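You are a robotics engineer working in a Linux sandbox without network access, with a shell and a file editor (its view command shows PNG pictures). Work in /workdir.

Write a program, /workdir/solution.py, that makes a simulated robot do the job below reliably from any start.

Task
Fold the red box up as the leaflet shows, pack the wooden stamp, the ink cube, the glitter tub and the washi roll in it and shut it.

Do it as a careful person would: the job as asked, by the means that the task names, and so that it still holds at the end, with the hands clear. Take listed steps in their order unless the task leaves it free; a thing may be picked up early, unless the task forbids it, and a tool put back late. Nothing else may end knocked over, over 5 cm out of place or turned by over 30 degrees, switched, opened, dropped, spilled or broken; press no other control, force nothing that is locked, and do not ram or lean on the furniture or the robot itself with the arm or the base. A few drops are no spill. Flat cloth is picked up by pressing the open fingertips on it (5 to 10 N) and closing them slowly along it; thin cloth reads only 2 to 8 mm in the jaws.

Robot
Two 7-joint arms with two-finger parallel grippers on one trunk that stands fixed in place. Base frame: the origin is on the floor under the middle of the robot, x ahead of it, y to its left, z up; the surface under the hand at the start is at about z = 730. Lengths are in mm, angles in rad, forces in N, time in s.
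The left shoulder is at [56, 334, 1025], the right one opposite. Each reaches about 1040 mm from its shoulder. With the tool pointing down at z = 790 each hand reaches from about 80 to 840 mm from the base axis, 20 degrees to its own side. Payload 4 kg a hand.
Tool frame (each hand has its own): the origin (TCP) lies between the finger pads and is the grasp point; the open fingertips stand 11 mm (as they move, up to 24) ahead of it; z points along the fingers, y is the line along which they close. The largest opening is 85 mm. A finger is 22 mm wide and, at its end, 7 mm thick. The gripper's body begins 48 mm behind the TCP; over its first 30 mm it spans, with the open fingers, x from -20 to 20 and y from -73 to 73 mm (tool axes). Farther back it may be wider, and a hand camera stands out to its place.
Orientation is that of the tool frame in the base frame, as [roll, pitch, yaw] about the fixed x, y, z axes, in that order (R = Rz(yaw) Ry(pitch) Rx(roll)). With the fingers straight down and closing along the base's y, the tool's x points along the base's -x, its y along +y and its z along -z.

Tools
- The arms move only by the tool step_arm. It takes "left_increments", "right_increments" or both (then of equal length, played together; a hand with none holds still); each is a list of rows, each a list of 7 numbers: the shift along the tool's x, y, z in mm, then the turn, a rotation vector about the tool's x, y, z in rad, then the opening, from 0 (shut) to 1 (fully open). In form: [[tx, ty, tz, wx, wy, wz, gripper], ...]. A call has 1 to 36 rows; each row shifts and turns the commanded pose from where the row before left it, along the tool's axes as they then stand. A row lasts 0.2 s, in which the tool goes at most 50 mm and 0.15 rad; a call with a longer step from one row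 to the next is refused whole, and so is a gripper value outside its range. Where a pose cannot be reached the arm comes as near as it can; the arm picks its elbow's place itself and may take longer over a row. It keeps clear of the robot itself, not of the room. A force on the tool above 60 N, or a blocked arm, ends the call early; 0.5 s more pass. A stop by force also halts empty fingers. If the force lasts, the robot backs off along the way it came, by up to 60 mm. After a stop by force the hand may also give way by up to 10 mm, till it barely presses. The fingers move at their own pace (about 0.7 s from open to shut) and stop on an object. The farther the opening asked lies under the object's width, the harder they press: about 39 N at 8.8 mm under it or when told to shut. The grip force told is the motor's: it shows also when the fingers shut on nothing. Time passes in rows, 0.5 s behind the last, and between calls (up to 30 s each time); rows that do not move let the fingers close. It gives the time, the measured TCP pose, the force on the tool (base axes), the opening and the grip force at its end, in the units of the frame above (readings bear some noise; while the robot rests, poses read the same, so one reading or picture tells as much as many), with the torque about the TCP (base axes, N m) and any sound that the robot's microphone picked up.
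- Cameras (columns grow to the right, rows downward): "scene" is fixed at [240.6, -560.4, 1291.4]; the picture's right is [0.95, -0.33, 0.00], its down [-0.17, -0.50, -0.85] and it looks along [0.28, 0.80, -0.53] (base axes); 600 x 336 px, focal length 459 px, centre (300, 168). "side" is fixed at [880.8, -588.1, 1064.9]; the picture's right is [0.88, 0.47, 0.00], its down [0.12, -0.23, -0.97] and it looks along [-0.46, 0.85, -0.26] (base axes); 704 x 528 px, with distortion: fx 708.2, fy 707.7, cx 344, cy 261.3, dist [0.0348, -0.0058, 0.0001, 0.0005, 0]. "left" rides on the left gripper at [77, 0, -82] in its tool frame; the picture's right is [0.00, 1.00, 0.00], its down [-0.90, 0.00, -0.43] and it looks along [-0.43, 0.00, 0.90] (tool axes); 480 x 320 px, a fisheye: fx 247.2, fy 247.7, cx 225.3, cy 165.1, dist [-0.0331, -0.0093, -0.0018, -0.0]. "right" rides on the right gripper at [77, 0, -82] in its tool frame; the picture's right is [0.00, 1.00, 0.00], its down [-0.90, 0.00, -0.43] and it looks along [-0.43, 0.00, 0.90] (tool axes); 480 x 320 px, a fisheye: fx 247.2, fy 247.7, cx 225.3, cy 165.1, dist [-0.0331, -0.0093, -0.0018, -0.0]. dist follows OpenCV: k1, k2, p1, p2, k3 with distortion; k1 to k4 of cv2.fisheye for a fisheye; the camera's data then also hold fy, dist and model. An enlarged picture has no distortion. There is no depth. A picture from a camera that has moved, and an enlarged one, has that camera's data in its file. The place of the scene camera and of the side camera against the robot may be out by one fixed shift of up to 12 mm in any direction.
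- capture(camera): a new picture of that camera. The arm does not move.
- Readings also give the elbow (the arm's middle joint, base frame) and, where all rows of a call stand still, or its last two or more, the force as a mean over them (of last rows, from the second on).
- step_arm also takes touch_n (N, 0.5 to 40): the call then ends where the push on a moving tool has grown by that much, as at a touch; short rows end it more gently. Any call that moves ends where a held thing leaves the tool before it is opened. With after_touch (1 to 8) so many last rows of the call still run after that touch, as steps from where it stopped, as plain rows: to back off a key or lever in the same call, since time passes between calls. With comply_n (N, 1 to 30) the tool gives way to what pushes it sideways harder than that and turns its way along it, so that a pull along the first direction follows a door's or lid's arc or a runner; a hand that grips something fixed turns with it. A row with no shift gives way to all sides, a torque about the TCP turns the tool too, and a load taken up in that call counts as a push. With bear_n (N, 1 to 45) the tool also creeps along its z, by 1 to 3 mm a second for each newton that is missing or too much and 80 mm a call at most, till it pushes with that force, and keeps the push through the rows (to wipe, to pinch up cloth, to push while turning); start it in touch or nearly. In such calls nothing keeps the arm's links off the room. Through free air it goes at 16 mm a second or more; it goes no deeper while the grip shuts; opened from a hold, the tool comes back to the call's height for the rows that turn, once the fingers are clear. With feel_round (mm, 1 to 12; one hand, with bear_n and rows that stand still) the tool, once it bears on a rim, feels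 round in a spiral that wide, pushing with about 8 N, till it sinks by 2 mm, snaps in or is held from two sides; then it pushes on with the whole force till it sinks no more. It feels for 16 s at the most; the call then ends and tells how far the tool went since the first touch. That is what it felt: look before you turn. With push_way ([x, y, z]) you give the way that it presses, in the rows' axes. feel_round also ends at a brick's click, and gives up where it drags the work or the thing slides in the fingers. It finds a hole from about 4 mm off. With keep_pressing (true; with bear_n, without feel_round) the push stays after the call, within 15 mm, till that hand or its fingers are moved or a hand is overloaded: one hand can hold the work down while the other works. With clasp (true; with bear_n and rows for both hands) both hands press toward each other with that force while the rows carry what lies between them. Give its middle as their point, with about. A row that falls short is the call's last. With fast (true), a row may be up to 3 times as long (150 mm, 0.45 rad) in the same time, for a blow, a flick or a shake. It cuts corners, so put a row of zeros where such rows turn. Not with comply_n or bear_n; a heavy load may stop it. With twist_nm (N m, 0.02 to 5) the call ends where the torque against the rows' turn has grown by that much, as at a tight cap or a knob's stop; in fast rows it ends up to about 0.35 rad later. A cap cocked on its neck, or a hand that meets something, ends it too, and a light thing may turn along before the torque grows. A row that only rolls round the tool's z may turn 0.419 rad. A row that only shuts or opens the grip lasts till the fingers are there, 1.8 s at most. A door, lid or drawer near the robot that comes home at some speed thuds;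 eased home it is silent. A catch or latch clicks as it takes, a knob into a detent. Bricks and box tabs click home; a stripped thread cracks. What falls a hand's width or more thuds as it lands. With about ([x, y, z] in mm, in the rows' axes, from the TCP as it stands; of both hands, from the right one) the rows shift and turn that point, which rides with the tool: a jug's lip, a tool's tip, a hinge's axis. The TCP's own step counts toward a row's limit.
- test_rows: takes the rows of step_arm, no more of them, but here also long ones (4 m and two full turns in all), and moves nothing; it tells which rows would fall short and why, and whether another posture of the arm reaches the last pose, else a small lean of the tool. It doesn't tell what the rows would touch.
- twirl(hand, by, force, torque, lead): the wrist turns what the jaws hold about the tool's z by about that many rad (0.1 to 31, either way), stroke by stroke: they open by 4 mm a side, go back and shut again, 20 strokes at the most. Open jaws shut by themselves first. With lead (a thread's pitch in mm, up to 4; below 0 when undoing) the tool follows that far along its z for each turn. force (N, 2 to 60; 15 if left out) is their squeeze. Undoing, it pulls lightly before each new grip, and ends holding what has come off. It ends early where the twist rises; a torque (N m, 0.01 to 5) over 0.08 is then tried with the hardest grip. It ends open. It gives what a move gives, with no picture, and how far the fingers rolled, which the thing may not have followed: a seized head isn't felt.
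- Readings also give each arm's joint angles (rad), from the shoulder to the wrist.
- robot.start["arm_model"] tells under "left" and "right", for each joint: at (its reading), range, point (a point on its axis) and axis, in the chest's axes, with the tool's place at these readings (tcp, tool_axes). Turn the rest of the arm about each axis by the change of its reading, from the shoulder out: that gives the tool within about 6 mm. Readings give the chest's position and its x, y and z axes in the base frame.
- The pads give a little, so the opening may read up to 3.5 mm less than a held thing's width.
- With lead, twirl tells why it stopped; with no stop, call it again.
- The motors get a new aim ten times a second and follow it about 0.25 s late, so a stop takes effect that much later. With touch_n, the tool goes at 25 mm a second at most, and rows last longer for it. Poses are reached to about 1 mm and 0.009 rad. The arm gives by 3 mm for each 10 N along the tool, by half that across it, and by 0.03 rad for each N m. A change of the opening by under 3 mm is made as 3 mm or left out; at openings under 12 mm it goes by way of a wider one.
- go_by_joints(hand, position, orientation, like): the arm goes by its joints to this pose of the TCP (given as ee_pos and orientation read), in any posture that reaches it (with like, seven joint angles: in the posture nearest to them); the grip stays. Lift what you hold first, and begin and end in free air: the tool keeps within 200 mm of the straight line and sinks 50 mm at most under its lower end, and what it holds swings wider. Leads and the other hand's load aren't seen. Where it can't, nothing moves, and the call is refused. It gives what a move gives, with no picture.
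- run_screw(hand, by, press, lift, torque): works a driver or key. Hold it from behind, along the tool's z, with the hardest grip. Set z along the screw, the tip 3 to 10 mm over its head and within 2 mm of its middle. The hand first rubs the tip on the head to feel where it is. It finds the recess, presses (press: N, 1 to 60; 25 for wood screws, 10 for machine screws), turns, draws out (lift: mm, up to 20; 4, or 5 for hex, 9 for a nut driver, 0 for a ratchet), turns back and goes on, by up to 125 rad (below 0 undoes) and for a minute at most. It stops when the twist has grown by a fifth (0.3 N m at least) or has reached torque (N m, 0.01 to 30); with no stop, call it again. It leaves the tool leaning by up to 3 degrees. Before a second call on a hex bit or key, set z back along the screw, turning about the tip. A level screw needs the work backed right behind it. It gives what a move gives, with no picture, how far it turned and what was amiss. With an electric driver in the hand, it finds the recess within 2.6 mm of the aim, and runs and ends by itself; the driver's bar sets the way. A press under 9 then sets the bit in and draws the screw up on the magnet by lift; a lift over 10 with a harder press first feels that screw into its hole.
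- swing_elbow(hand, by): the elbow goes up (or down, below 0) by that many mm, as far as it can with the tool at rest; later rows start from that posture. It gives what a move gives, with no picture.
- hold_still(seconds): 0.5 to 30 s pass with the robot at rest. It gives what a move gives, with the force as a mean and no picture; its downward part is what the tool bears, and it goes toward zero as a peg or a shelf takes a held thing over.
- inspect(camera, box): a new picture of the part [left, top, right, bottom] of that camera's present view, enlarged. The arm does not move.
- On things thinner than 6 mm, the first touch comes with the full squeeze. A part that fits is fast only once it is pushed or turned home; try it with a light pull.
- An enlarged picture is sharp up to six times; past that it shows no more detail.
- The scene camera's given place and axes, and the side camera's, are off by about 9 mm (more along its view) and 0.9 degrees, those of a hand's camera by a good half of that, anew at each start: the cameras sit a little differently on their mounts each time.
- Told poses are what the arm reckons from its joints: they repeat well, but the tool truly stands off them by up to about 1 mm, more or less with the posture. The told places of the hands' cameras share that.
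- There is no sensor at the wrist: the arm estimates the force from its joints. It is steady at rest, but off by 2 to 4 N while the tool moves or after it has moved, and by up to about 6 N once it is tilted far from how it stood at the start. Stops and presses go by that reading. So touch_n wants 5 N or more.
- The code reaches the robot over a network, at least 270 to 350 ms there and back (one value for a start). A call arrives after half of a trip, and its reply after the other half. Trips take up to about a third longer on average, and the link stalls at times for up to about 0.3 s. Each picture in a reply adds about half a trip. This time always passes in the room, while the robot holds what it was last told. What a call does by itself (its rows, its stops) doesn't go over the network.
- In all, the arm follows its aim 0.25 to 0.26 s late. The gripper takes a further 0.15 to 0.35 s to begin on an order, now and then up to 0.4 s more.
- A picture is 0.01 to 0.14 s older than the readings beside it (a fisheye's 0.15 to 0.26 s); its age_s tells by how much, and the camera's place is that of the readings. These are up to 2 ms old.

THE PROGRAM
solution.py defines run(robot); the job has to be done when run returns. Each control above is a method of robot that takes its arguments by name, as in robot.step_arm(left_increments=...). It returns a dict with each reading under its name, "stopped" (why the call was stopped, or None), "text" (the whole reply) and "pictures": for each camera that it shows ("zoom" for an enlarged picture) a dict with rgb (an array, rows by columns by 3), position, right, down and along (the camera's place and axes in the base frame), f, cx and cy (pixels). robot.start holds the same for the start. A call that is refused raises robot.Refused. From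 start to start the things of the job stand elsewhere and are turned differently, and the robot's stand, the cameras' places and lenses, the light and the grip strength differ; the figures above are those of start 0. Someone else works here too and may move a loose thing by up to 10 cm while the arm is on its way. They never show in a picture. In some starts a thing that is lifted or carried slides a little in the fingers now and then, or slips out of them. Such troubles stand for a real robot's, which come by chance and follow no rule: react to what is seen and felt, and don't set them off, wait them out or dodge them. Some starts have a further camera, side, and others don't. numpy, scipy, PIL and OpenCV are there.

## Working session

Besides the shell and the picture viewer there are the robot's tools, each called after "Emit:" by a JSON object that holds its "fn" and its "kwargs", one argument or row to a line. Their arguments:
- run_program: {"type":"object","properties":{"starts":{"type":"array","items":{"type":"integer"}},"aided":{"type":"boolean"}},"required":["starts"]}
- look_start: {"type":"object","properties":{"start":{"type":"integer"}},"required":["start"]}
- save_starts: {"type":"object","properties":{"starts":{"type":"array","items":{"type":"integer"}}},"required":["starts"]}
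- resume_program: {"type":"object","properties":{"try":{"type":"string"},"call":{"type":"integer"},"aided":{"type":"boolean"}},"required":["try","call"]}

Start 0 reads:
clock: 0.0
left_ee_pos: [496.7, 382.2, 1056.4]
left_orientation: [-3.142, 0.002, 3.14]
left_contact_force: [0.0, 0.0, 0.0]
left_ft_torque: [0.0, 0.0, 0.0]
left_grip_width: 85.2
left_grip_force: 0.1
left_joint angles: [-0.852, 0.644, -1.346, 1.417, 0.625, 1.56, 2.697]
left_elbow: [215.2, 522.8, 1364.8]
right_ee_pos: [453.9, -73.5, 1057.9]
right_orientation: [3.141, 0.0, 3.141]
right_contact_force: [0.0, 0.0, 0.0]
right_ft_torque: [0.0, 0.0, 0.0]
right_grip_width: 85.2
right_grip_force: 0.1
right_joint angles: [0.396, 0.405, -0.278, 1.325, 0.11, 1.426, 2.473]
right_elbow: [213.9, -272.1, 1411.9]
chest position: [-0.1, -0.0, 1024.7]
chest axes: [[1.0, 0.0, 0.0], [0.0, 1.0, 0.0], [0.0, 0.0, 1.0]]
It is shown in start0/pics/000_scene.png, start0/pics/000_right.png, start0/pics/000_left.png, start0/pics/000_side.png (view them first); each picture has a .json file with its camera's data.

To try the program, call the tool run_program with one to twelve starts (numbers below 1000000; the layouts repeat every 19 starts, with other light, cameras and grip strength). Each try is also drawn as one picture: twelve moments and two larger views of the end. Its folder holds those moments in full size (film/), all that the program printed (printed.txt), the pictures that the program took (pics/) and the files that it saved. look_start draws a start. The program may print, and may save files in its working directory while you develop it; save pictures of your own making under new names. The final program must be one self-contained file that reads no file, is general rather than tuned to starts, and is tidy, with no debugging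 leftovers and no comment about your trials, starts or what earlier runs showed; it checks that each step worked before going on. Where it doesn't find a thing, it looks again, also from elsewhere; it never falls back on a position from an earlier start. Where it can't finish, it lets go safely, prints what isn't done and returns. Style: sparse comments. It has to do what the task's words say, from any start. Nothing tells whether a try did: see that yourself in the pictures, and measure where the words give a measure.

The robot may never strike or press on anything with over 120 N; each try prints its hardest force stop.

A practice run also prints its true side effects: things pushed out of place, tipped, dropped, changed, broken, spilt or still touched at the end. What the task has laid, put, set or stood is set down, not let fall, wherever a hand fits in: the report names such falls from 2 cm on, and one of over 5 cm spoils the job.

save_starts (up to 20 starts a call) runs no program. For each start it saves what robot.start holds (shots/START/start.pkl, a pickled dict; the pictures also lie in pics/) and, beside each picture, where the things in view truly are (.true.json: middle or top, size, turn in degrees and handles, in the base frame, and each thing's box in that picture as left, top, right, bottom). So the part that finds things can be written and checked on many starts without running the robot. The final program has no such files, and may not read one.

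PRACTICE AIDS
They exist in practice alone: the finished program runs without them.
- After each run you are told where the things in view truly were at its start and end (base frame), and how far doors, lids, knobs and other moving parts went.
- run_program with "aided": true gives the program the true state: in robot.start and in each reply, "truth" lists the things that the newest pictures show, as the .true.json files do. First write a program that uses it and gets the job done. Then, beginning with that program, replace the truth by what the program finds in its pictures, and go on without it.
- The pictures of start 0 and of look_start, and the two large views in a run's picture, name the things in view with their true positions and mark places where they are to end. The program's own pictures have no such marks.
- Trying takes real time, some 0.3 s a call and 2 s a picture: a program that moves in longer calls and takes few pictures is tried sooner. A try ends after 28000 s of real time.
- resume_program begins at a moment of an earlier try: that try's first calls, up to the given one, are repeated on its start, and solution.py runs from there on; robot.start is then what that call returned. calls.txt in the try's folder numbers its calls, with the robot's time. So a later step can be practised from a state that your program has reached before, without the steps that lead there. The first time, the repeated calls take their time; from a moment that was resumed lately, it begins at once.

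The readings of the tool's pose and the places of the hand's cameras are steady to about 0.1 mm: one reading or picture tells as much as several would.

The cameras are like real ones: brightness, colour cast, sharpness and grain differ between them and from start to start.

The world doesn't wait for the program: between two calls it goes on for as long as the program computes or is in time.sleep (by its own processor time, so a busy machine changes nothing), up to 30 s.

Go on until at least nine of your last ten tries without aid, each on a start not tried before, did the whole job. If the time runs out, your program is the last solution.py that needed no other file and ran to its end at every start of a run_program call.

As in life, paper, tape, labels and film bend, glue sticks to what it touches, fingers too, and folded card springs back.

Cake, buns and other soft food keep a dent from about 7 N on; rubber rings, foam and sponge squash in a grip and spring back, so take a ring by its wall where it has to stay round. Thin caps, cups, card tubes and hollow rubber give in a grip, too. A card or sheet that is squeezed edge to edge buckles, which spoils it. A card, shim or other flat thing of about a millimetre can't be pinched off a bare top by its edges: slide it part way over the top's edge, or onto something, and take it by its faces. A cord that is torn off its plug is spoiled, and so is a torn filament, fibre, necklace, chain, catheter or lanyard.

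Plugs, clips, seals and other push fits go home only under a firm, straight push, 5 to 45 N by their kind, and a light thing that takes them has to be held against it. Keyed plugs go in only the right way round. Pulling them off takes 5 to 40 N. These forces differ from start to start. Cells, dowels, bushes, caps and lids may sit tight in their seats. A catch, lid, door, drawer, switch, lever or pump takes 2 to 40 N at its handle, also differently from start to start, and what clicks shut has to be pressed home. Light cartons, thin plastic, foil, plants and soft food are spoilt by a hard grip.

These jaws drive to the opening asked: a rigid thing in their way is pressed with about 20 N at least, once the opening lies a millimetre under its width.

```bash
cd /workdir; ls -laR . | head -60; cat start0/pics/*.json
```

```text
.:
total 16
drwxr-xr-x  4 agent agent 4096 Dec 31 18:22 .
drwxr-xr-x 22 root  root  4096 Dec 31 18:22 ..
drwxr-xr-x  2 agent agent 4096 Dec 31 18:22 pics
drwxr-xr-x  3 agent agent 4096 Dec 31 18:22 start0

./pics:
total 8
drwxr-xr-x 2 agent agent 4096 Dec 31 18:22 .
drwxr-xr-x 4 agent agent 4096 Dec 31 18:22 ..

./start0:
total 12
drwxr-xr-x 3 agent agent 4096 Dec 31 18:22 .
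drwxr-xr-x 4 agent agent 4096 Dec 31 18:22 ..
drwxr-xr-x 2 agent agent 4096 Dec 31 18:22 pics

./start0/pics:
total 1252
drwxr-xr-x 2 agent agent   4096 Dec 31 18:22 .
drwxr-xr-x 3 agent agent   4096 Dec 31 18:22 ..
-rw-r--r-- 1 agent agent    270 Jan  1  1970 000_left.json
-rw-r--r-- 1 agent agent 244514 Jan  1  1970 000_left.png
-rw-r--r-- 1 agent agent    264 Jan  1  1970 000_right.json
-rw-r--r-- 1 agent agent 209464 Jan  1  1970 000_right.png
-rw-r--r-- 1 agent agent    197 Jan  1  1970 000_scene.json
-rw-r--r-- 1 agent agent 299296 Jan  1  1970 000_scene.png
-rw-r--r-- 1 agent agent    273 Jan  1  1970 000_side.json
-rw-r--r-- 1 agent agent 493760 Jan  1  1970 000_side.png
{"position": [420.0, 381.7, 1137.8], "right": [0.0035, 1.0, 0.0003], "down": [0.9021, -0.0032, 0.4317], "along": [0.4317, -0.0013, -0.9021], "f": 247.2, "cx": 225.3, "cy": 165.1, "fy": 247.7, "dist": [-0.0331, -0.0093, -0.0018, -0.0], "model": "fisheye", "age_s": 0.177}{"position": [376.8, -73.1, 1139.2], "right": [0.002, 1.0, 0.0006], "down": [0.9028, -0.002, 0.43], "along": [0.43, -0.0003, -0.9028], "f": 247.2, "cx": 225.3, "cy": 165.1, "fy": 247.7, "dist": [-0.0331, -0.0093, -0.0018, -0.0], "model": "fisheye", "age_s": 0.211}{"position": [240.6, -560.4, 1291.4], "right": [0.9454, -0.3258, 0.0], "down": [-0.1727, -0.5012, -0.8479], "along": [0.2762, 0.8016, -0.5301], "f": 459.3, "cx": 300.0, "cy": 168.0, "age_s": 0.094}{"position": [880.8, -588.1, 1064.9], "right": [0.8811, 0.4729, 0.0], "down": [0.1238, -0.2306, -0.9651], "along": [-0.4564, 0.8504, -0.2617], "f": 708.2, "cx": 344.0, "cy": 261.3, "fy": 707.7, "dist": [0.0348, -0.0058, 0.0001, 0.0005, 0], "model": "radial", "age_s": 0.07}
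```

View /workdir/start0/pics/000_scene.png

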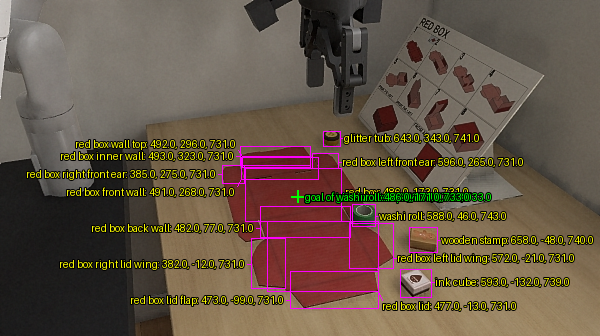

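View /workdir/start0/pics/000_right.png

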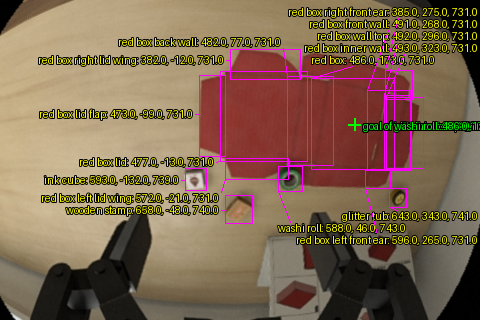

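View /workdir/start0/pics/000_left.png

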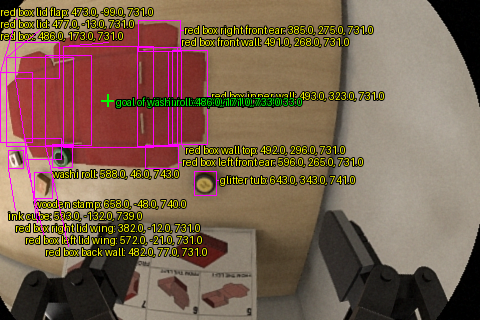

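View /workdir/start0/pics/000_side.png

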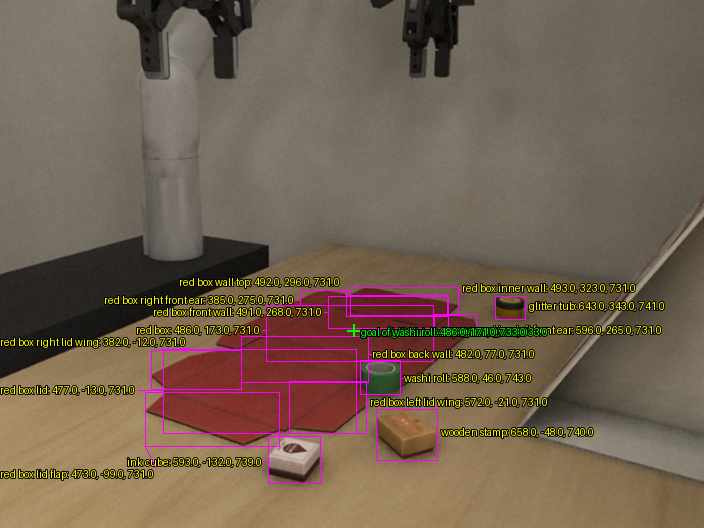

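Emit:
{"fn": "save_starts", "kwargs": {
  "starts": [0,1,2,3,4,5,6,7,8,9,10,11,12,13,14,15,16,17,18]
}}

```text
shots/0: start.pkl, pics/000_scene.true.json, pics/000_right.true.json, pics/000_left.true.json, pics/000_side.true.json
shots/1: start.pkl, pics/000_scene.true.json, pics/000_right.true.json, pics/000_left.true.json, pics/000_side.true.json
shots/2: start.pkl, pics/000_scene.true.json, pics/000_right.true.json, pics/000_left.true.json, pics/000_side.true.json
shots/3: start.pkl, pics/000_scene.true.json, pics/000_right.true.json, pics/000_left.true.json, pics/000_side.true.json
shots/4: start.pkl, pics/000_scene.true.json, pics/000_right.true.json, pics/000_left.true.json, pics/000_side.true.json
shots/5: start.pkl, pics/000_scene.true.json, pics/000_right.true.json, pics/000_left.true.json, pics/000_side.true.json
shots/6: start.pkl, pics/000_scene.true.json, pics/000_right.true.json, pics/000_left.true.json, pics/000_side.true.json
shots/7: start.pkl, pics/000_scene.true.json, pics/000_right.true.json, pics/000_left.true.json, pics/000_side.true.json
shots/8: start.pkl, pics/000_scene.true.json, pics/000_right.true.json, pics/000_left.true.json, pics/000_side.true.json
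shots/9: start.pkl, pics/000_scene.true.json, pics/000_right.true.json, pics/000_left.true.json, pics/000_side.true.json
shots/10: start.pkl, pics/000_scene.true.json, pics/000_right.true.json, pics/000_left.true.json, pics/000_side.true.json
shots/11: start.pkl, pics/000_scene.true.json, pics/000_right.true.json, pics/000_left.true.json, pics/000_side.true.json
shots/12: start.pkl, pics/000_scene.true.json, pics/000_right.true.json, pics/000_left.true.json, pics/000_side.true.json
shots/13: start.pkl, pics/000_scene.true.json, pics/000_right.true.json, pics/000_left.true.json, pics/000_side.true.json
shots/14: start.pkl, pics/000_scene.true.json, pics/000_right.true.json, pics/000_left.true.json, pics/000_side.true.json
shots/15: start.pkl, pics/000_scene.true.json, pics/000_right.true.json, pics/000_left.true.json, pics/000_side.true.json
shots/16: start.pkl, pics/000_scene.true.json, pics/000_right.true.json, pics/000_left.true.json, pics/000_side.true.json
shots/17: start.pkl, pics/000_scene.true.json, pics/000_right.true.json, pics/000_left.true.json, pics/000_side.true.json
shots/18: start.pkl, pics/000_scene.true.json, pics/000_right.true.json, pics/000_left.true.json, pics/000_side.true.json
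```

```bash
cd /workdir; ls -R shots | head -40; cat shots/0/pics/000_scene.true.json; nproc; free -g; python3 -c "import cv2,scipy,numpy,sys;print(cv2.__version__,scipy.__version__,numpy.__version__,sys.version)"; pip list 2>/dev/null
```

```text
shots:
0
1
10
11
12
13
14
15
16
17
18
2
3
4
5
6
7
8
9

shots/0:
pics
start.pkl

shots/0/pics:
000_left.json
000_left.png
000_left.true.json
000_right.json
000_right.png
000_right.true.json
000_scene.json
000_scene.png
000_scene.true.json
000_side.json
000_side.png
000_side.true.json

shots/1:
{"time_s": 0.0, "things": [{"name": "red box", "centre": [486.0, 173.0, 731.0], "size": [163.0, 143.0, 3.0], "yaw": 177.0, "tilt": 0, "foot_top_z": [730.0, 733.0], "box": [245, 168, 341, 221]}, {"name": "wooden stamp", "centre": [658.0, -48.0, 740.0], "size": [36.0, 46.0, 21.0], "yaw": -124.0, "tilt": 0, "foot_top_z": [730.0, 751.0], "box": [409, 227, 437, 252]}, {"name": "red box inside", "top": [486.0, 171.0, 733.0], "size": [136.0, 106.0], "yaw": 177.0}, {"name": "ink cube", "centre": [593.0, -132.0, 739.0], "size": [34.0, 34.0, 19.0], "yaw": -83.0, "tilt": 0, "foot_top_z": [730.0, 749.0], "box": [400, 269, 431, 297]}, {"name": "glitter tub", "centre": [643.0, 343.0, 741.0], "size": [40.0, 40.0, 22.0], "yaw": -142.0, "tilt": 0, "foot_top_z": [730.0, 752.0], "box": [323, 131, 340, 146]}, {"name": "washi roll", "centre": [588.0, 46.0, 743.0], "size": [42.0, 42.0, 20.0], "yaw": -158.0, "tilt": 0, "foot_top_z": [733.0, 753.0], "box": [352, 204, 375, 226]}, {"name": "red box lid flap", "centre": [473.0, -99.0, 731.0], "handles": [[473.0, -112.0, 731.0]], "moves": "turns", "axis": [-1.0, 0.05, 0.0], "pivot": [474.0, -80.0, 731.0], "now": 0.0, "shut_open": [90.0, 0.0], "box": [290, 271, 378, 308]}, {"name": "red box inner wall", "centre": [493.0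, 323.0, 731.0], "handles": [[494.0, 338.0, 731.0]], "moves": "turns", "axis": [1.0, -0.05, 0.0], "pivot": [492.0, 299.0, 731.0], "now": -0.0, "shut_open": [90.0, 0.0], "box": [240, 146, 310, 165]}, {"name": "red box lid", "centre": [477.0, -13.0, 731.0], "moves": "turns", "axis": [-1.0, 0.05, 0.0], "pivot": [481.0, 53.0, 731.0], "now": 0.0, "shut_open": [90.0, 0.0], "box": [267, 221, 378, 291]}, {"name": "red box wall top", "centre": [492.0, 296.0, 731.0], "moves": "turns", "axis": [1.0, -0.05, 0.0], "pivot": [492.0, 292.0, 731.0], "now": -0.0, "shut_open": [90.0, 0.0], "box": [242, 156, 310, 167]}, {"name": "red box right lid wing", "centre": [382.0, -12.0, 731.0], "handles": [[368.0, -22.0, 731.0]], "moves": "turns", "axis": [0.05, 1.0, 0.0], "pivot": [401.0, -10.0, 731.0], "now": 0.0, "shut_open": [90.0, 0.0], "box": [251, 238, 285, 288]}, {"name": "red box front wall", "centre": [491.0, 268.0, 731.0], "moves": "turns", "axis": [1.0, -0.05, 0.0], "pivot": [490.0, 244.0, 731.0], "now": -0.0, "shut_open": [90.0, 0.0], "box": [241, 157, 318, 179]}, {"name": "red box left lid wing", "centre": [572.0, -21.0, 731.0], "handles": [[586.0, -33.0, 731.0]], "moves": "turns", "axis": [-0.05, -1.0, 0.0], "pivot": [554.0, -17.0, 731.0], "now": -0.0, "shut_open": [90.0, 0.0], "box": [349, 223, 393, 268]}, {"name": "red box left front ear", "centre": [596.0, 265.0, 731.0], "handles": [[588.0, 288.0, 731.0]], "moves": "turns", "axis": [1.0, -0.05, 0.0], "pivot": [596.0, 236.0, 731.0], "now": -0.0, "shut_open": [90.0, 0.0], "box": [312, 153, 338, 168]}, {"name": "red box right front ear", "centre": [385.0, 275.0, 731.0], "handles": [[391.0, 298.0, 731.0]], "moves": "turns", "axis": [1.0, -0.05, 0.0], "pivot": [383.0, 246.0, 731.0], "now": -0.0, "shut_open": [90.0, 0.0], "box": [222, 165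, 244, 183]}, {"name": "red box back wall", "centre": [482.0, 77.0, 731.0], "moves": "turns", "axis": [-1.0, 0.05, 0.0], "pivot": [483.0, 101.0, 731.0], "now": -0.0, "shut_open": [90.0, 0.0], "box": [260, 206, 350, 237]}]}2
               total        used        free      shared  buff/cache   available
Mem:               3           0           3           0           0           3
Swap:              0           0           0
4.12.0 1.16.1 2.3.5 3.13.15 (main, Aug  5 2026, 12:25:43) [GCC 15.3.0]
```

```bash
cd /workdir; cat > show.py <<'E'
import json,sys,pickle
for s in range(19):
    seen={}
    import glob
    for f in glob.glob(f'shots/{s}/pics/*.true.json'):
        for t in json.load(open(f))['things']: seen[t['name']]=t
    print('== start',s)
    for n,t in seen.items():
        if s<2 or 'size' in t:
            t=dict(t);t.pop('box',None);print('  ',t)
E
python3 show.py; python3 -c "
import pickle
d=pickle.load(open('shots/0/start.pkl','rb'))
for k,v in d.items():
    if k!='pictures': print(k,':',v)
print(d['pictures']['left'].keys())
"
```

```text
== start 0
   {'name': 'red box', 'centre': [486.0, 173.0, 731.0], 'size': [163.0, 143.0, 3.0], 'yaw': 177.0, 'tilt': 0, 'foot_top_z': [730.0, 733.0]}
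   {'name': 'wooden stamp', 'centre': [658.0, -48.0, 740.0], 'size': [36.0, 46.0, 21.0], 'yaw': -124.0, 'tilt': 0, 'foot_top_z': [730.0, 751.0]}
   {'name': 'red box inside', 'top': [486.0, 171.0, 733.0], 'size': [136.0, 106.0], 'yaw': 177.0}
   {'name': 'ink cube', 'centre': [593.0, -132.0, 739.0], 'size': [34.0, 34.0, 19.0], 'yaw': -83.0, 'tilt': 0, 'foot_top_z': [730.0, 749.0]}
   {'name': 'glitter tub', 'centre': [643.0, 343.0, 741.0], 'size': [40.0, 40.0, 22.0], 'yaw': -142.0, 'tilt': 0, 'foot_top_z': [730.0, 752.0]}
   {'name': 'washi roll', 'centre': [588.0, 46.0, 743.0], 'size': [42.0, 42.0, 20.0], 'yaw': -158.0, 'tilt': 0, 'foot_top_z': [733.0, 753.0]}
   {'name': 'red box lid flap', 'centre': [473.0, -99.0, 731.0], 'handles': [[473.0, -112.0, 731.0]], 'moves': 'turns', 'axis': [-1.0, 0.05, 0.0], 'pivot': [474.0, -80.0, 731.0], 'now': 0.0, 'shut_open': [90.0, 0.0]}
   {'name': 'red box inner wall', 'centre': [493.0, 323.0, 731.0], 'handles': [[494.0, 338.0, 731.0]], 'moves': 'turns', 'axis': [1.0, -0.05, 0.0], 'pivot': [492.0, 299.0, 731.0], 'now': -0.0, 'shut_open': [90.0, 0.0]}
   {'name': 'red box lid', 'centre': [477.0, -13.0, 731.0], 'moves': 'turns', 'axis': [-1.0, 0.05, 0.0], 'pivot': [481.0, 53.0, 731.0], 'now': 0.0, 'shut_open': [90.0, 0.0]}
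   {'name': 'red box wall top', 'centre': [492.0, 296.0, 731.0], 'moves': 'turns', 'axis': [1.0, -0.05, 0.0], 'pivot': [492.0, 292.0, 731.0], 'now': -0.0, 'shut_open': [90.0, 0.0]}
   {'name': 'red box right lid wing', 'centre': [382.0, -12.0, 731.0], 'handles': [[368.0, -22.0, 731.0]], 'moves': 'turns', 'axis': [0.05, 1.0, 0.0], 'pivot': [401.0, -10.0, 731.0], 'now': 0.0, 'shut_open': [90.0, 0.0]}
   {'name': 'red box front wall', 'centre': [491.0, 268.0, 731.0], 'moves': 'turns', 'axis': [1.0, -0.05, 0.0], 'pivot': [490.0, 244.0, 731.0], 'now': -0.0, 'shut_open': [90.0, 0.0]}
   {'name': 'red box left lid wing', 'centre': [572.0, -21.0, 731.0], 'handles': [[586.0, -33.0, 731.0]], 'moves': 'turns', 'axis': [-0.05, -1.0, 0.0], 'pivot': [554.0, -17.0, 731.0], 'now': -0.0, 'shut_open': [90.0, 0.0]}
   {'name': 'red box left front ear', 'centre': [596.0, 265.0, 731.0], 'handles': [[588.0, 288.0, 731.0]], 'moves': 'turns', 'axis': [1.0, -0.05, 0.0], 'pivot': [596.0, 236.0, 731.0], 'now': -0.0, 'shut_open': [90.0, 0.0]}
   {'name': 'red box right front ear', 'centre': [385.0, 275.0, 731.0], 'handles': [[391.0, 298.0, 731.0]], 'moves': 'turns', 'axis': [1.0, -0.05, 0.0], 'pivot': [383.0, 246.0, 731.0], 'now': -0.0, 'shut_open': [90.0, 0.0]}
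   {'name': 'red box back wall', 'centre': [482.0, 77.0, 731.0], 'moves': 'turns', 'axis': [-1.0, 0.05, 0.0], 'pivot': [483.0, 101.0, 731.0], 'now': -0.0, 'shut_open': [90.0, 0.0]}
== start 1
   {'name': 'red box', 'centre': [526.0, 109.0, 731.0], 'size': [163.0, 143.0, 3.0], 'yaw': 159.0, 'tilt': 0, 'foot_top_z': [730.0, 733.0]}
   {'name': 'wooden stamp', 'centre': [758.0, -82.0, 740.0], 'size': [36.0, 46.0, 21.0], 'yaw': 54.0, 'tilt': 0, 'foot_top_z': [730.0, 751.0]}
   {'name': 'red box inside', 'top': [525.0, 108.0, 733.0], 'size': [136.0, 106.0], 'yaw': 159.0}
   {'name': 'ink cube', 'centre': [700.0, -169.0, 739.0], 'size': [34.0, 34.0, 19.0], 'yaw': -150.0, 'tilt': 0, 'foot_top_z': [730.0, 749.0]}
   {'name': 'glitter tub', 'centre': [648.0, 305.0, 741.0], 'size': [40.0, 40.0, 22.0], 'yaw': 84.0, 'tilt': 0, 'foot_top_z': [730.0, 752.0]}
   {'name': 'washi roll', 'centre': [765.0, 139.0, 740.0], 'size': [42.0, 42.0, 20.0], 'yaw': -48.0, 'tilt': 0, 'foot_top_z': [730.0, 750.0]}
   {'name': 'red box inner wall', 'centre': [581.0, 249.0, 731.0], 'handles': [[587.0, 264.0, 731.0]], 'moves': 'turns', 'axis': [0.93, -0.37, 0.0], 'pivot': [572.0, 227.0, 731.0], 'now': 0.0, 'shut_open': [90.0, 0.0]}
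   {'name': 'red box left lid wing', 'centre': [545.0, -102.0, 731.0], 'handles': [[554.0, -117.0, 731.0]], 'moves': 'turns', 'axis': [-0.37, -0.93, 0.0], 'pivot': [529.0, -92.0, 731.0], 'now': 0.0, 'shut_open': [90.0, 0.0]}
   {'name': 'red box wall top', 'centre': [571.0, 224.0, 731.0], 'moves': 'turns', 'axis': [0.93, -0.37, 0.0], 'pivot': [570.0, 221.0, 731.0], 'now': -0.0, 'shut_open': [90.0, 0.0]}
   {'name': 'red box lid', 'centre': [458.0, -64.0, 731.0], 'moves': 'turns', 'axis': [-0.93, 0.37, 0.0], 'pivot': [482.0, -2.0, 731.0], 'now': -0.0, 'shut_open': [90.0, 0.0]}
   {'name': 'red box left back ear', 'centre': [589.0, -18.0, 731.0], 'handles': [[573.0, -33.0, 731.0]], 'moves': 'turns', 'axis': [-0.93, 0.37, 0.0], 'pivot': [600.0, 7.0, 731.0], 'now': 0.0, 'shut_open': [90.0, 0.0]}
   {'name': 'red box lid flap', 'centre': [426.0, -144.0, 731.0], 'handles': [[422.0, -156.0, 731.0]], 'moves': 'turns', 'axis': [-0.93, 0.37, 0.0], 'pivot': [433.0, -126.0, 731.0], 'now': 0.0, 'shut_open': [90.0, 0.0]}
   {'name': 'red box right front ear', 'centre': [463.0, 239.0, 731.0], 'handles': [[476.0, 258.0, 731.0]], 'moves': 'turns', 'axis': [0.93, -0.37, 0.0], 'pivot': [452.0, 212.0, 731.0], 'now': -0.0, 'shut_open': [90.0, 0.0]}
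   {'name': 'red box front wall', 'centre': [561.0, 198.0, 731.0], 'moves': 'turns', 'axis': [0.93, -0.37, 0.0], 'pivot': [552.0, 176.0, 731.0], 'now': -0.0, 'shut_open': [90.0, 0.0]}
   {'name': 'red box back wall', 'centre': [491.0, 20.0, 731.0], 'moves': 'turns', 'axis': [-0.93, 0.37, 0.0], 'pivot': [500.0, 43.0, 731.0], 'now': -0.0, 'shut_open': [90.0, 0.0]}
   {'name': 'red box right lid wing', 'centre': [368.0, -32.0, 731.0], 'handles': [[351.0, -37.0, 731.0]], 'moves': 'turns', 'axis': [0.37, 0.93, 0.0], 'pivot': [386.0, -36.0, 731.0], 'now': 0.0, 'shut_open': [90.0, 0.0]}
== start 2
   {'name': 'red box', 'centre': [473.0, 32.0, 732.0], 'size': [163.0, 143.0, 3.0], 'yaw': 177.0, 'tilt': 0, 'foot_top_z': [730.0, 733.0]}
   {'name': 'wooden stamp', 'centre': [677.0, -115.0, 740.0], 'size': [36.0, 46.0, 21.0], 'yaw': 57.0, 'tilt': 0, 'foot_top_z': [730.0, 751.0]}
   {'name': 'red box inside', 'top': [473.0, 30.0, 733.0], 'size': [136.0, 106.0], 'yaw': 177.0}
   {'name': 'ink cube', 'centre': [658.0, 8.0, 739.0], 'size': [34.0, 34.0, 19.0], 'yaw': -166.0, 'tilt': 0, 'foot_top_z': [730.0, 749.0]}
   {'name': 'glitter tub', 'centre': [653.0, 254.0, 741.0], 'size': [40.0, 40.0, 22.0], 'yaw': 74.0, 'tilt': 0, 'foot_top_z': [730.0, 752.0]}
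   {'name': 'washi roll', 'centre': [725.0, 47.0, 740.0], 'size': [42.0, 42.0, 20.0], 'yaw': 58.0, 'tilt': 0, 'foot_top_z': [730.0, 750.0]}
== start 3
   {'name': 'red box', 'centre': [402.0, 80.0, 732.0], 'size': [163.0, 143.0, 3.0], 'yaw': -170.0, 'tilt': 0, 'foot_top_z': [730.0, 733.0]}
   {'name': 'wooden stamp', 'centre': [661.0, 13.0, 740.0], 'size': [36.0, 46.0, 21.0], 'yaw': -54.0, 'tilt': 0, 'foot_top_z': [730.0, 751.0]}
   {'name': 'red box inside', 'top': [403.0, 79.0, 733.0], 'size': [136.0, 106.0], 'yaw': -170.0}
   {'name': 'ink cube', 'centre': [583.0, 225.0, 739.0], 'size': [34.0, 34.0, 19.0], 'yaw': 127.0, 'tilt': 0, 'foot_top_z': [730.0, 749.0]}
   {'name': 'glitter tub', 'centre': [700.0, 273.0, 741.0], 'size': [40.0, 40.0, 22.0], 'yaw': -66.0, 'tilt': 0, 'foot_top_z': [730.0, 752.0]}
   {'name': 'washi roll', 'centre': [671.0, 126.0, 740.0], 'size': [42.0, 42.0, 20.0], 'yaw': 137.0, 'tilt': 0, 'foot_top_z': [730.0, 750.0]}
== start 4
   {'name': 'red box', 'centre': [531.0, -52.0, 732.0], 'size': [163.0, 143.0, 3.0], 'yaw': -147.0, 'tilt': 0, 'foot_top_z': [730.0, 733.0]}
   {'name': 'wooden stamp', 'centre': [723.0, 15.0, 740.0], 'size': [36.0, 46.0, 21.0], 'yaw': 53.0, 'tilt': 0, 'foot_top_z': [730.0, 751.0]}
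   {'name': 'red box inside', 'top': [532.0, -53.0, 733.0], 'size': [136.0, 106.0], 'yaw': -147.0}
   {'name': 'ink cube', 'centre': [563.0, 200.0, 739.0], 'size': [34.0, 34.0, 19.0], 'yaw': 95.0, 'tilt': 0, 'foot_top_z': [730.0, 749.0]}
   {'name': 'glitter tub', 'centre': [549.0, 436.0, 741.0], 'size': [40.0, 40.0, 22.0], 'yaw': 68.0, 'tilt': 0, 'foot_top_z': [730.0, 752.0]}
   {'name': 'washi roll', 'centre': [669.0, 266.0, 740.0], 'size': [42.0, 42.0, 20.0], 'yaw': -32.0, 'tilt': 0, 'foot_top_z': [730.0, 750.0]}
== start 5
   {'name': 'red box', 'centre': [518.0, 168.0, 731.0], 'size': [163.0, 143.0, 3.0], 'yaw': 144.0, 'tilt': 0, 'foot_top_z': [730.0, 733.0]}
   {'name': 'wooden stamp', 'centre': [641.0, -62.0, 740.0], 'size': [36.0, 46.0, 21.0], 'yaw': -87.0, 'tilt': 0, 'foot_top_z': [730.0, 751.0]}
   {'name': 'red box inside', 'top': [517.0, 167.0, 733.0], 'size': [136.0, 106.0], 'yaw': 144.0}
   {'name': 'ink cube', 'centre': [730.0, 20.0, 739.0], 'size': [34.0, 34.0, 19.0], 'yaw': 74.0, 'tilt': 0, 'foot_top_z': [730.0, 749.0]}
   {'name': 'glitter tub', 'centre': [731.0, 115.0, 741.0], 'size': [40.0, 40.0, 22.0], 'yaw': -92.0, 'tilt': 0, 'foot_top_z': [730.0, 752.0]}
   {'name': 'washi roll', 'centre': [772.0, 246.0, 740.0], 'size': [42.0, 42.0, 20.0], 'yaw': 168.0, 'tilt': 0, 'foot_top_z': [730.0, 750.0]}
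== start 6
   {'name': 'red box', 'centre': [402.0, 251.0, 731.0], 'size': [163.0, 143.0, 3.0], 'yaw': 143.0, 'tilt': 0, 'foot_top_z': [730.0, 733.0]}
   {'name': 'wooden stamp', 'centre': [579.0, 233.0, 742.0], 'size': [36.0, 46.0, 21.0], 'yaw': 6.0, 'tilt': 3, 'foot_top_z': [730.0, 754.0]}
   {'name': 'red box inside', 'top': [400.0, 250.0, 733.0], 'size': [136.0, 106.0], 'yaw': 143.0}
   {'name': 'ink cube', 'centre': [547.0, 14.0, 739.0], 'size': [34.0, 34.0, 19.0], 'yaw': -134.0, 'tilt': 0, 'foot_top_z': [730.0, 749.0]}
   {'name': 'glitter tub', 'centre': [669.0, 224.0, 741.0], 'size': [40.0, 40.0, 22.0], 'yaw': -85.0, 'tilt': 0, 'foot_top_z': [730.0, 752.0]}
   {'name': 'washi roll', 'centre': [578.0, 97.0, 740.0], 'size': [42.0, 42.0, 20.0], 'yaw': 107.0, 'tilt': 0, 'foot_top_z': [730.0, 750.0]}
== start 7
   {'name': 'red box', 'centre': [435.0, 34.0, 731.0], 'size': [163.0, 143.0, 3.0], 'yaw': -156.0, 'tilt': 0, 'foot_top_z': [730.0, 733.0]}
   {'name': 'wooden stamp', 'centre': [639.0, 171.0, 740.0], 'size': [36.0, 46.0, 21.0], 'yaw': 112.0, 'tilt': 0, 'foot_top_z': [730.0, 751.0]}
   {'name': 'red box inside', 'top': [436.0, 32.0, 733.0], 'size': [136.0, 106.0], 'yaw': -156.0}
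   {'name': 'ink cube', 'centre': [674.0, -20.0, 739.0], 'size': [34.0, 34.0, 19.0], 'yaw': -72.0, 'tilt': 0, 'foot_top_z': [730.0, 749.0]}
   {'name': 'glitter tub', 'centre': [583.0, 362.0, 741.0], 'size': [40.0, 40.0, 22.0], 'yaw': -161.0, 'tilt': 0, 'foot_top_z': [730.0, 752.0]}
   {'name': 'washi roll', 'centre': [593.0, 261.0, 740.0], 'size': [42.0, 42.0, 20.0], 'yaw': -83.0, 'tilt': 0, 'foot_top_z': [730.0, 750.0]}
== start 8
   {'name': 'red box', 'centre': [452.0, 47.0, 731.0], 'size': [163.0, 143.0, 3.0], 'yaw': -146.0, 'tilt': 0, 'foot_top_z': [730.0, 733.0]}
   {'name': 'wooden stamp', 'centre': [612.0, 58.0, 743.0], 'size': [36.0, 46.0, 21.0], 'yaw': 60.0, 'tilt': 5, 'foot_top_z': [730.0, 756.0]}
   {'name': 'red box inside', 'top': [453.0, 46.0, 733.0], 'size': [136.0, 106.0], 'yaw': -146.0}
   {'name': 'ink cube', 'centre': [654.0, 192.0, 739.0], 'size': [34.0, 34.0, 19.0], 'yaw': 163.0, 'tilt': 0, 'foot_top_z': [730.0, 749.0]}
   {'name': 'glitter tub', 'centre': [700.0, 11.0, 741.0], 'size': [40.0, 40.0, 22.0], 'yaw': -144.0, 'tilt': 0, 'foot_top_z': [730.0, 752.0]}
   {'name': 'washi roll', 'centre': [578.0, 351.0, 740.0], 'size': [42.0, 42.0, 20.0], 'yaw': -107.0, 'tilt': 0, 'foot_top_z': [730.0, 750.0]}
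== start 9
   {'name': 'red box', 'centre': [400.0, -18.0, 732.0], 'size': [163.0, 143.0, 3.0], 'yaw': 26.0, 'tilt': 0, 'foot_top_z': [730.0, 733.0]}
   {'name': 'wooden stamp', 'centre': [634.0, -118.0, 740.0], 'size': [36.0, 46.0, 21.0], 'yaw': -117.0, 'tilt': 0, 'foot_top_z': [730.0, 751.0]}
   {'name': 'red box inside', 'top': [400.0, -17.0, 733.0], 'size': [136.0, 106.0], 'yaw': 26.0}
   {'name': 'ink cube', 'centre': [662.0, 179.0, 739.0], 'size': [34.0, 34.0, 19.0], 'yaw': -138.0, 'tilt': 0, 'foot_top_z': [730.0, 749.0]}
   {'name': 'glitter tub', 'centre': [553.0, 283.0, 741.0], 'size': [40.0, 40.0, 22.0], 'yaw': -158.0, 'tilt': 0, 'foot_top_z': [730.0, 752.0]}
   {'name': 'washi roll', 'centre': [507.0, 183.0, 740.0], 'size': [42.0, 42.0, 20.0], 'yaw': 65.0, 'tilt': 0, 'foot_top_z': [730.0, 750.0]}
   {'name': 'box leaflet', 'centre': [814.0, -30.0, 863.0], 'size': [420.0, 193.0, 265.0], 'yaw': -91.0, 'tilt': 0, 'foot_top_z': [730.0, 995.0]}
== start 10
   {'name': 'red box', 'centre': [444.0, 190.0, 731.0], 'size': [163.0, 143.0, 3.0], 'yaw': 154.0, 'tilt': 0, 'foot_top_z': [730.0, 733.0]}
   {'name': 'wooden stamp', 'centre': [635.0, 19.0, 740.0], 'size': [36.0, 46.0, 21.0], 'yaw': 39.0, 'tilt': 0, 'foot_top_z': [730.0, 751.0]}
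   {'name': 'red box inside', 'top': [443.0, 188.0, 733.0], 'size': [136.0, 106.0], 'yaw': 154.0}
   {'name': 'ink cube', 'centre': [643.0, 189.0, 739.0], 'size': [34.0, 34.0, 19.0], 'yaw': 10.0, 'tilt': 0, 'foot_top_z': [730.0, 749.0]}
   {'name': 'glitter tub', 'centre': [647.0, 335.0, 741.0], 'size': [40.0, 40.0, 22.0], 'yaw': -128.0, 'tilt': 0, 'foot_top_z': [730.0, 752.0]}
   {'name': 'washi roll', 'centre': [556.0, 383.0, 740.0], 'size': [42.0, 42.0, 20.0], 'yaw': -101.0, 'tilt': 0, 'foot_top_z': [730.0, 750.0]}
== start 11
   {'name': 'red box', 'centre': [487.0, 1.0, 731.0], 'size': [163.0, 143.0, 3.0], 'yaw': -149.0, 'tilt': 0, 'foot_top_z': [730.0, 733.0]}
   {'name': 'wooden stamp', 'centre': [621.0, -169.0, 743.0], 'size': [36.0, 46.0, 21.0], 'yaw': -174.0, 'tilt': 0, 'foot_top_z': [733.0, 754.0]}
   {'name': 'red box inside', 'top': [488.0, 0.0, 733.0], 'size': [136.0, 106.0], 'yaw': -149.0}
   {'name': 'ink cube', 'centre': [694.0, 205.0, 739.0], 'size': [34.0, 34.0, 19.0], 'yaw': -29.0, 'tilt': 0, 'foot_top_z': [730.0, 749.0]}
   {'name': 'glitter tub', 'centre': [579.0, 205.0, 741.0], 'size': [40.0, 40.0, 22.0], 'yaw': -166.0, 'tilt': 0, 'foot_top_z': [730.0, 752.0]}
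   {'name': 'washi roll', 'centre': [609.0, 276.0, 740.0], 'size': [42.0, 42.0, 20.0], 'yaw': 50.0, 'tilt': 0, 'foot_top_z': [730.0, 750.0]}
== start 12
   {'name': 'red box', 'centre': [405.0, 77.0, 732.0], 'size': [163.0, 143.0, 3.0], 'yaw': -169.0, 'tilt': 0, 'foot_top_z': [730.0, 733.0]}
   {'name': 'wooden stamp', 'centre': [599.0, -55.0, 740.0], 'size': [36.0, 46.0, 21.0], 'yaw': 16.0, 'tilt': 0, 'foot_top_z': [730.0, 751.0]}
   {'name': 'red box inside', 'top': [405.0, 76.0, 733.0], 'size': [136.0, 106.0], 'yaw': -169.0}
   {'name': 'ink cube', 'centre': [657.0, 175.0, 739.0], 'size': [34.0, 34.0, 19.0], 'yaw': 79.0, 'tilt': 0, 'foot_top_z': [730.0, 749.0]}
   {'name': 'glitter tub', 'centre': [626.0, 253.0, 741.0], 'size': [40.0, 40.0, 22.0], 'yaw': 40.0, 'tilt': 0, 'foot_top_z': [730.0, 752.0]}
   {'name': 'washi roll', 'centre': [629.0, 62.0, 740.0], 'size': [42.0, 42.0, 20.0], 'yaw': -57.0, 'tilt': 0, 'foot_top_z': [730.0, 750.0]}
== start 13
   {'name': 'red box', 'centre': [481.0, 5.0, 731.0], 'size': [163.0, 143.0, 3.0], 'yaw': 174.0, 'tilt': 0, 'foot_top_z': [730.0, 733.0]}
   {'name': 'wooden stamp', 'centre': [637.0, -191.0, 740.0], 'size': [36.0, 46.0, 21.0], 'yaw': -99.0, 'tilt': 0, 'foot_top_z': [730.0, 751.0]}
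   {'name': 'red box inside', 'top': [481.0, 3.0, 733.0], 'size': [136.0, 106.0], 'yaw': 174.0}
   {'name': 'ink cube', 'centre': [667.0, 17.0, 739.0], 'size': [34.0, 34.0, 19.0], 'yaw': 121.0, 'tilt': 0, 'foot_top_z': [730.0, 749.0]}
   {'name': 'glitter tub', 'centre': [490.0, 350.0, 741.0], 'size': [40.0, 40.0, 22.0], 'yaw': 154.0, 'tilt': 0, 'foot_top_z': [730.0, 752.0]}
   {'name': 'washi roll', 'centre': [577.0, 228.0, 740.0], 'size': [42.0, 42.0, 20.0], 'yaw': 91.0, 'tilt': 0, 'foot_top_z': [730.0, 750.0]}
== start 14
   {'name': 'red box', 'centre': [360.0, 112.0, 732.0], 'size': [163.0, 143.0, 3.0], 'yaw': -21.0, 'tilt': 0, 'foot_top_z': [730.0, 733.0]}
   {'name': 'wooden stamp', 'centre': [591.0, -1.0, 740.0], 'size': [36.0, 46.0, 21.0], 'yaw': -62.0, 'tilt': 0, 'foot_top_z': [730.0, 751.0]}
   {'name': 'red box inside', 'top': [361.0, 113.0, 733.0], 'size': [136.0, 106.0], 'yaw': -21.0}
   {'name': 'ink cube', 'centre': [513.0, -111.0, 739.0], 'size': [34.0, 34.0, 19.0], 'yaw': -60.0, 'tilt': 0, 'foot_top_z': [730.0, 749.0]}
   {'name': 'glitter tub', 'centre': [646.0, 260.0, 741.0], 'size': [40.0, 40.0, 22.0], 'yaw': 133.0, 'tilt': 0, 'foot_top_z': [730.0, 752.0]}
   {'name': 'washi roll', 'centre': [615.0, 164.0, 740.0], 'size': [42.0, 42.0, 20.0], 'yaw': -27.0, 'tilt': 0, 'foot_top_z': [730.0, 750.0]}
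== start 15
   {'name': 'red box', 'centre': [435.0, 199.0, 731.0], 'size': [163.0, 143.0, 3.0], 'yaw': -176.0, 'tilt': 0, 'foot_top_z': [730.0, 733.0]}
   {'name': 'wooden stamp', 'centre': [641.0, 85.0, 740.0], 'size': [36.0, 46.0, 21.0], 'yaw': -121.0, 'tilt': 0, 'foot_top_z': [730.0, 751.0]}
   {'name': 'red box inside', 'top': [435.0, 197.0, 733.0], 'size': [136.0, 106.0], 'yaw': -176.0}
   {'name': 'ink cube', 'centre': [635.0, 160.0, 739.0], 'size': [34.0, 34.0, 19.0], 'yaw': 44.0, 'tilt': 0, 'foot_top_z': [730.0, 749.0]}
   {'name': 'glitter tub', 'centre': [504.0, 353.0, 744.0], 'size': [40.0, 40.0, 22.0], 'yaw': -161.0, 'tilt': 9, 'foot_top_z': [729.0, 758.0]}
   {'name': 'washi roll', 'centre': [591.0, 356.0, 740.0], 'size': [42.0, 42.0, 20.0], 'yaw': 162.0, 'tilt': 0, 'foot_top_z': [730.0, 750.0]}
== start 16
   {'name': 'red box', 'centre': [404.0, -9.0, 732.0], 'size': [163.0, 143.0, 3.0], 'yaw': -148.0, 'tilt': 0, 'foot_top_z': [730.0, 733.0]}
   {'name': 'wooden stamp', 'centre': [660.0, -217.0, 740.0], 'size': [36.0, 46.0, 21.0], 'yaw': 91.0, 'tilt': 0, 'foot_top_z': [730.0, 751.0]}
   {'name': 'red box inside', 'top': [405.0, -11.0, 733.0], 'size': [136.0, 106.0], 'yaw': -148.0}
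   {'name': 'ink cube', 'centre': [570.0, 104.0, 739.0], 'size': [34.0, 34.0, 19.0], 'yaw': -55.0, 'tilt': 0, 'foot_top_z': [730.0, 749.0]}
   {'name': 'glitter tub', 'centre': [454.0, 322.0, 741.0], 'size': [40.0, 40.0, 22.0], 'yaw': 67.0, 'tilt': 0, 'foot_top_z': [730.0, 752.0]}
   {'name': 'washi roll', 'centre': [649.0, -30.0, 740.0], 'size': [42.0, 42.0, 20.0], 'yaw': 97.0, 'tilt': 0, 'foot_top_z': [730.0, 750.0]}
== start 17
   {'name': 'red box', 'centre': [371.0, -25.0, 732.0], 'size': [163.0, 143.0, 3.0], 'yaw': 14.0, 'tilt': 0, 'foot_top_z': [730.0, 733.0]}
   {'name': 'wooden stamp', 'centre': [661.0, 47.0, 740.0], 'size': [36.0, 46.0, 21.0], 'yaw': 89.0, 'tilt': 0, 'foot_top_z': [730.0, 751.0]}
   {'name': 'red box inside', 'top': [370.0, -23.0, 733.0], 'size': [136.0, 106.0], 'yaw': 14.0}
   {'name': 'ink cube', 'centre': [584.0, 74.0, 739.0], 'size': [34.0, 34.0, 19.0], 'yaw': 30.0, 'tilt': 0, 'foot_top_z': [730.0, 749.0]}
   {'name': 'glitter tub', 'centre': [585.0, 345.0, 741.0], 'size': [40.0, 40.0, 22.0], 'yaw': -171.0, 'tilt': 0, 'foot_top_z': [730.0, 752.0]}
   {'name': 'washi roll', 'centre': [534.0, 186.0, 740.0], 'size': [42.0, 42.0, 20.0], 'yaw': 71.0, 'tilt': 0, 'foot_top_z': [730.0, 750.0]}
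   {'name': 'box leaflet', 'centre': [819.0, -18.0, 863.0], 'size': [420.0, 193.0, 265.0], 'yaw': -86.0, 'tilt': 0, 'foot_top_z': [730.0, 995.0]}
== start 18
   {'name': 'red box', 'centre': [470.0, 216.0, 731.0], 'size': [163.0, 143.0, 3.0], 'yaw': 143.0, 'tilt': 0, 'foot_top_z': [730.0, 733.0]}
   {'name': 'wooden stamp', 'centre': [482.0, -174.0, 740.0], 'size': [36.0, 46.0, 21.0], 'yaw': 103.0, 'tilt': 0, 'foot_top_z': [730.0, 751.0]}
   {'name': 'red box inside', 'top': [469.0, 215.0, 733.0], 'size': [136.0, 106.0], 'yaw': 143.0}
   {'name': 'ink cube', 'centre': [599.0, -106.0, 739.0], 'size': [34.0, 34.0, 19.0], 'yaw': 111.0, 'tilt': 0, 'foot_top_z': [730.0, 749.0]}
   {'name': 'glitter tub', 'centre': [634.0, 24.0, 741.0], 'size': [40.0, 40.0, 22.0], 'yaw': -4.0, 'tilt': 0, 'foot_top_z': [730.0, 752.0]}
   {'name': 'washi roll', 'centre': [551.0, -9.0, 740.0], 'size': [42.0, 42.0, 20.0], 'yaw': 59.0, 'tilt': 0, 'foot_top_z': [730.0, 750.0]}
stopped : None
text : clock: 0.0
left_ee_pos: [496.7, 382.2, 1056.4]
left_orientation: [-3.142, 0.002, 3.14]
left_contact_force: [0.0, 0.0, 0.0]
left_ft_torque: [0.0, 0.0, 0.0]
left_grip_width: 85.2
left_grip_force: 0.1
left_joint angles: [-0.852, 0.644, -1.346, 1.417, 0.625, 1.56, 2.697]
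left_elbow: [215.2, 522.8, 1364.8]
right_ee_pos: [453.9, -73.5, 1057.9]
right_orientation: [3.141, 0.0, 3.141]
right_contact_force: [0.0, 0.0, 0.0]
right_ft_torque: [0.0, 0.0, 0.0]
right_grip_width: 85.2
right_grip_force: 0.1
right_joint angles: [0.396, 0.405, -0.278, 1.325, 0.11, 1.426, 2.473]
right_elbow: [213.9, -272.1, 1411.9]
chest position: [-0.1, -0.0, 1024.7]
chest axes: [[1.0, 0.0, 0.0], [0.0, 1.0, 0.0], [0.0, 0.0, 1.0]]
clock : 0.0
left_ee_pos : [496.7, 382.2, 1056.4]
left_orientation : [-3.142, 0.002, 3.14]
left_contact_force : [0.0, 0.0, 0.0]
left_ft_torque : [0.0, 0.0, 0.0]
left_grip_width : 85.2
left_grip_force : 0.1
left_joint angles : [-0.852, 0.644, -1.346, 1.417, 0.625, 1.56, 2.697]
left_elbow : [215.2, 522.8, 1364.8]
right_ee_pos : [453.9, -73.5, 1057.9]
right_orientation : [3.141, 0.0, 3.141]
right_contact_force : [0.0, 0.0, 0.0]
right_ft_torque : [0.0, 0.0, 0.0]
right_grip_width : 85.2
right_grip_force : 0.1
right_joint angles : [0.396, 0.405, -0.278, 1.325, 0.11, 1.426, 2.473]
right_elbow : [213.9, -272.1, 1411.9]
chest position : [-0.1, -0.0, 1024.7]
chest axes : [[1.0, 0.0, 0.0], [0.0, 1.0, 0.0], [0.0, 0.0, 1.0]]
arm_model : {'left': {'at': [-0.8519, 0.64385, -1.3453, 1.41633, 0.62518, 1.5598, 2.69671], 'range': [[-3.05433, 3.05433], [-2.19911, 2.19911], [-3.05433, 3.05433], [0.03491, 2.53073], [-3.05433, 3.05433], [-2.04204, 2.04204], [-3.05433, 3.05433]], 'point': [[60.0, 330.0, -128.4], [56.0, 333.5, 0.0], [134.3, 432.8, 168.3], [215.3, 523.1, 340.3], [401.1, 428.4, 342.0], [496.5, 382.5, 341.0], [496.7, 382.3, 173.5]], 'axis': [[0.0, 0.0, -1.0], [-0.7525, 0.6586, 0.0], [0.3953, 0.4517, 0.7998], [0.3452, 0.7339, -0.585], [0.9019, -0.4319, -0.0096], [0.4319, 0.9019, 0.0001], [0.0014, -0.0005, -1.0]], 'slides': [False, False, False, False, False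, False, False], 'tcp': [496.9, 382.2, 31.5], 'tool_axes': [[-1.0, 0.0017, -0.0014], [0.0017, 1.0, -0.0005], [0.0014, -0.0005, -1.0]]}, 'right': {'at': [0.39584, 0.40579, -0.27838, 1.32505, 0.10978, 1.42611, 2.47278], 'range': [[-3.05433, 3.05433], [-2.19911, 2.19911], [-3.05433, 3.05433], [0.03491, 2.53073], [-3.05433, 3.05433], [-2.04204, 2.04204], [-3.05433, 3.05433]], 'point': [[60.0, -330.0, -128.4], [62.1, -335.0, 0.0], [141.1, -308.8, 193.3], [213.9, -271.8, 387.3], [371.9, -138.9, 357.9], [454.0, -73.8, 342.6], [453.9, -73.7, 175.1]], 'axis': [[0.0, 0.0, 1.0], [-0.3856, 0.9227, 0.0], [-0.3642, -0.1522, -0.9188], [-0.6037, 0.7898, 0.1084], [-0.7765, -0.6134, 0.1445], [-0.6199, 0.7847, 0.0001], [0.0003, 0.0001, 1.0]], 'slides': [False, False, False, False, False, False, False], 'tcp': [453.8, -73.7, 33.1], 'tool_axes': [[-1.0, 0.0002, 0.0003], [0.0002, 1.0, -0.0001], [-0.0003, -0.0001, -1.0]]}}
dict_keys(['position', 'right', 'down', 'along', 'f', 'cx', 'cy', 'fy', 'dist', 'model', 'age_s', 'rgb'])
```

```bash
cd /workdir; cat > mont.py <<'E'
import cv2,numpy as np,sys
def mont(files,cols,out,scale=1.0):
    ims=[cv2.imread(f) if isinstance(f,str) else f for f in files]
    h=max(i.shape[0] for i in ims);w=max(i.shape[1] for i in ims)
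    rows=(len(ims)+cols-1)//cols
    M=np.zeros((rows*h,cols*w,3),np.uint8)
    for k,i in enumerate(ims):
        M[k//cols*h:k//cols*h+i.shape[0],k%cols*w:k%cols*w+i.shape[1]]=i
    if scale!=1: M=cv2.resize(M,None,fx=scale,fy=scale,interpolation=cv2.INTER_AREA if scale<1 else cv2.INTER_CUBIC)
    cv2.imwrite(out,M)
if __name__=='__main__':
    mont(sys.argv[4:],int(sys.argv[2]),sys.argv[1],float(sys.argv[3]))
E
mkdir -p v; python3 mont.py v/a.png 3 1 $(for i in 0 1 2 3 4 5 6 7 8 9 10 11; do echo shots/$i/pics/000_scene.png; done);python3 mont.py v/b.png 3 1 $(for i in 12 13 14 15 16 17 18; do echo shots/$i/pics/000_scene.png; done)
```

```text
(no output)
```

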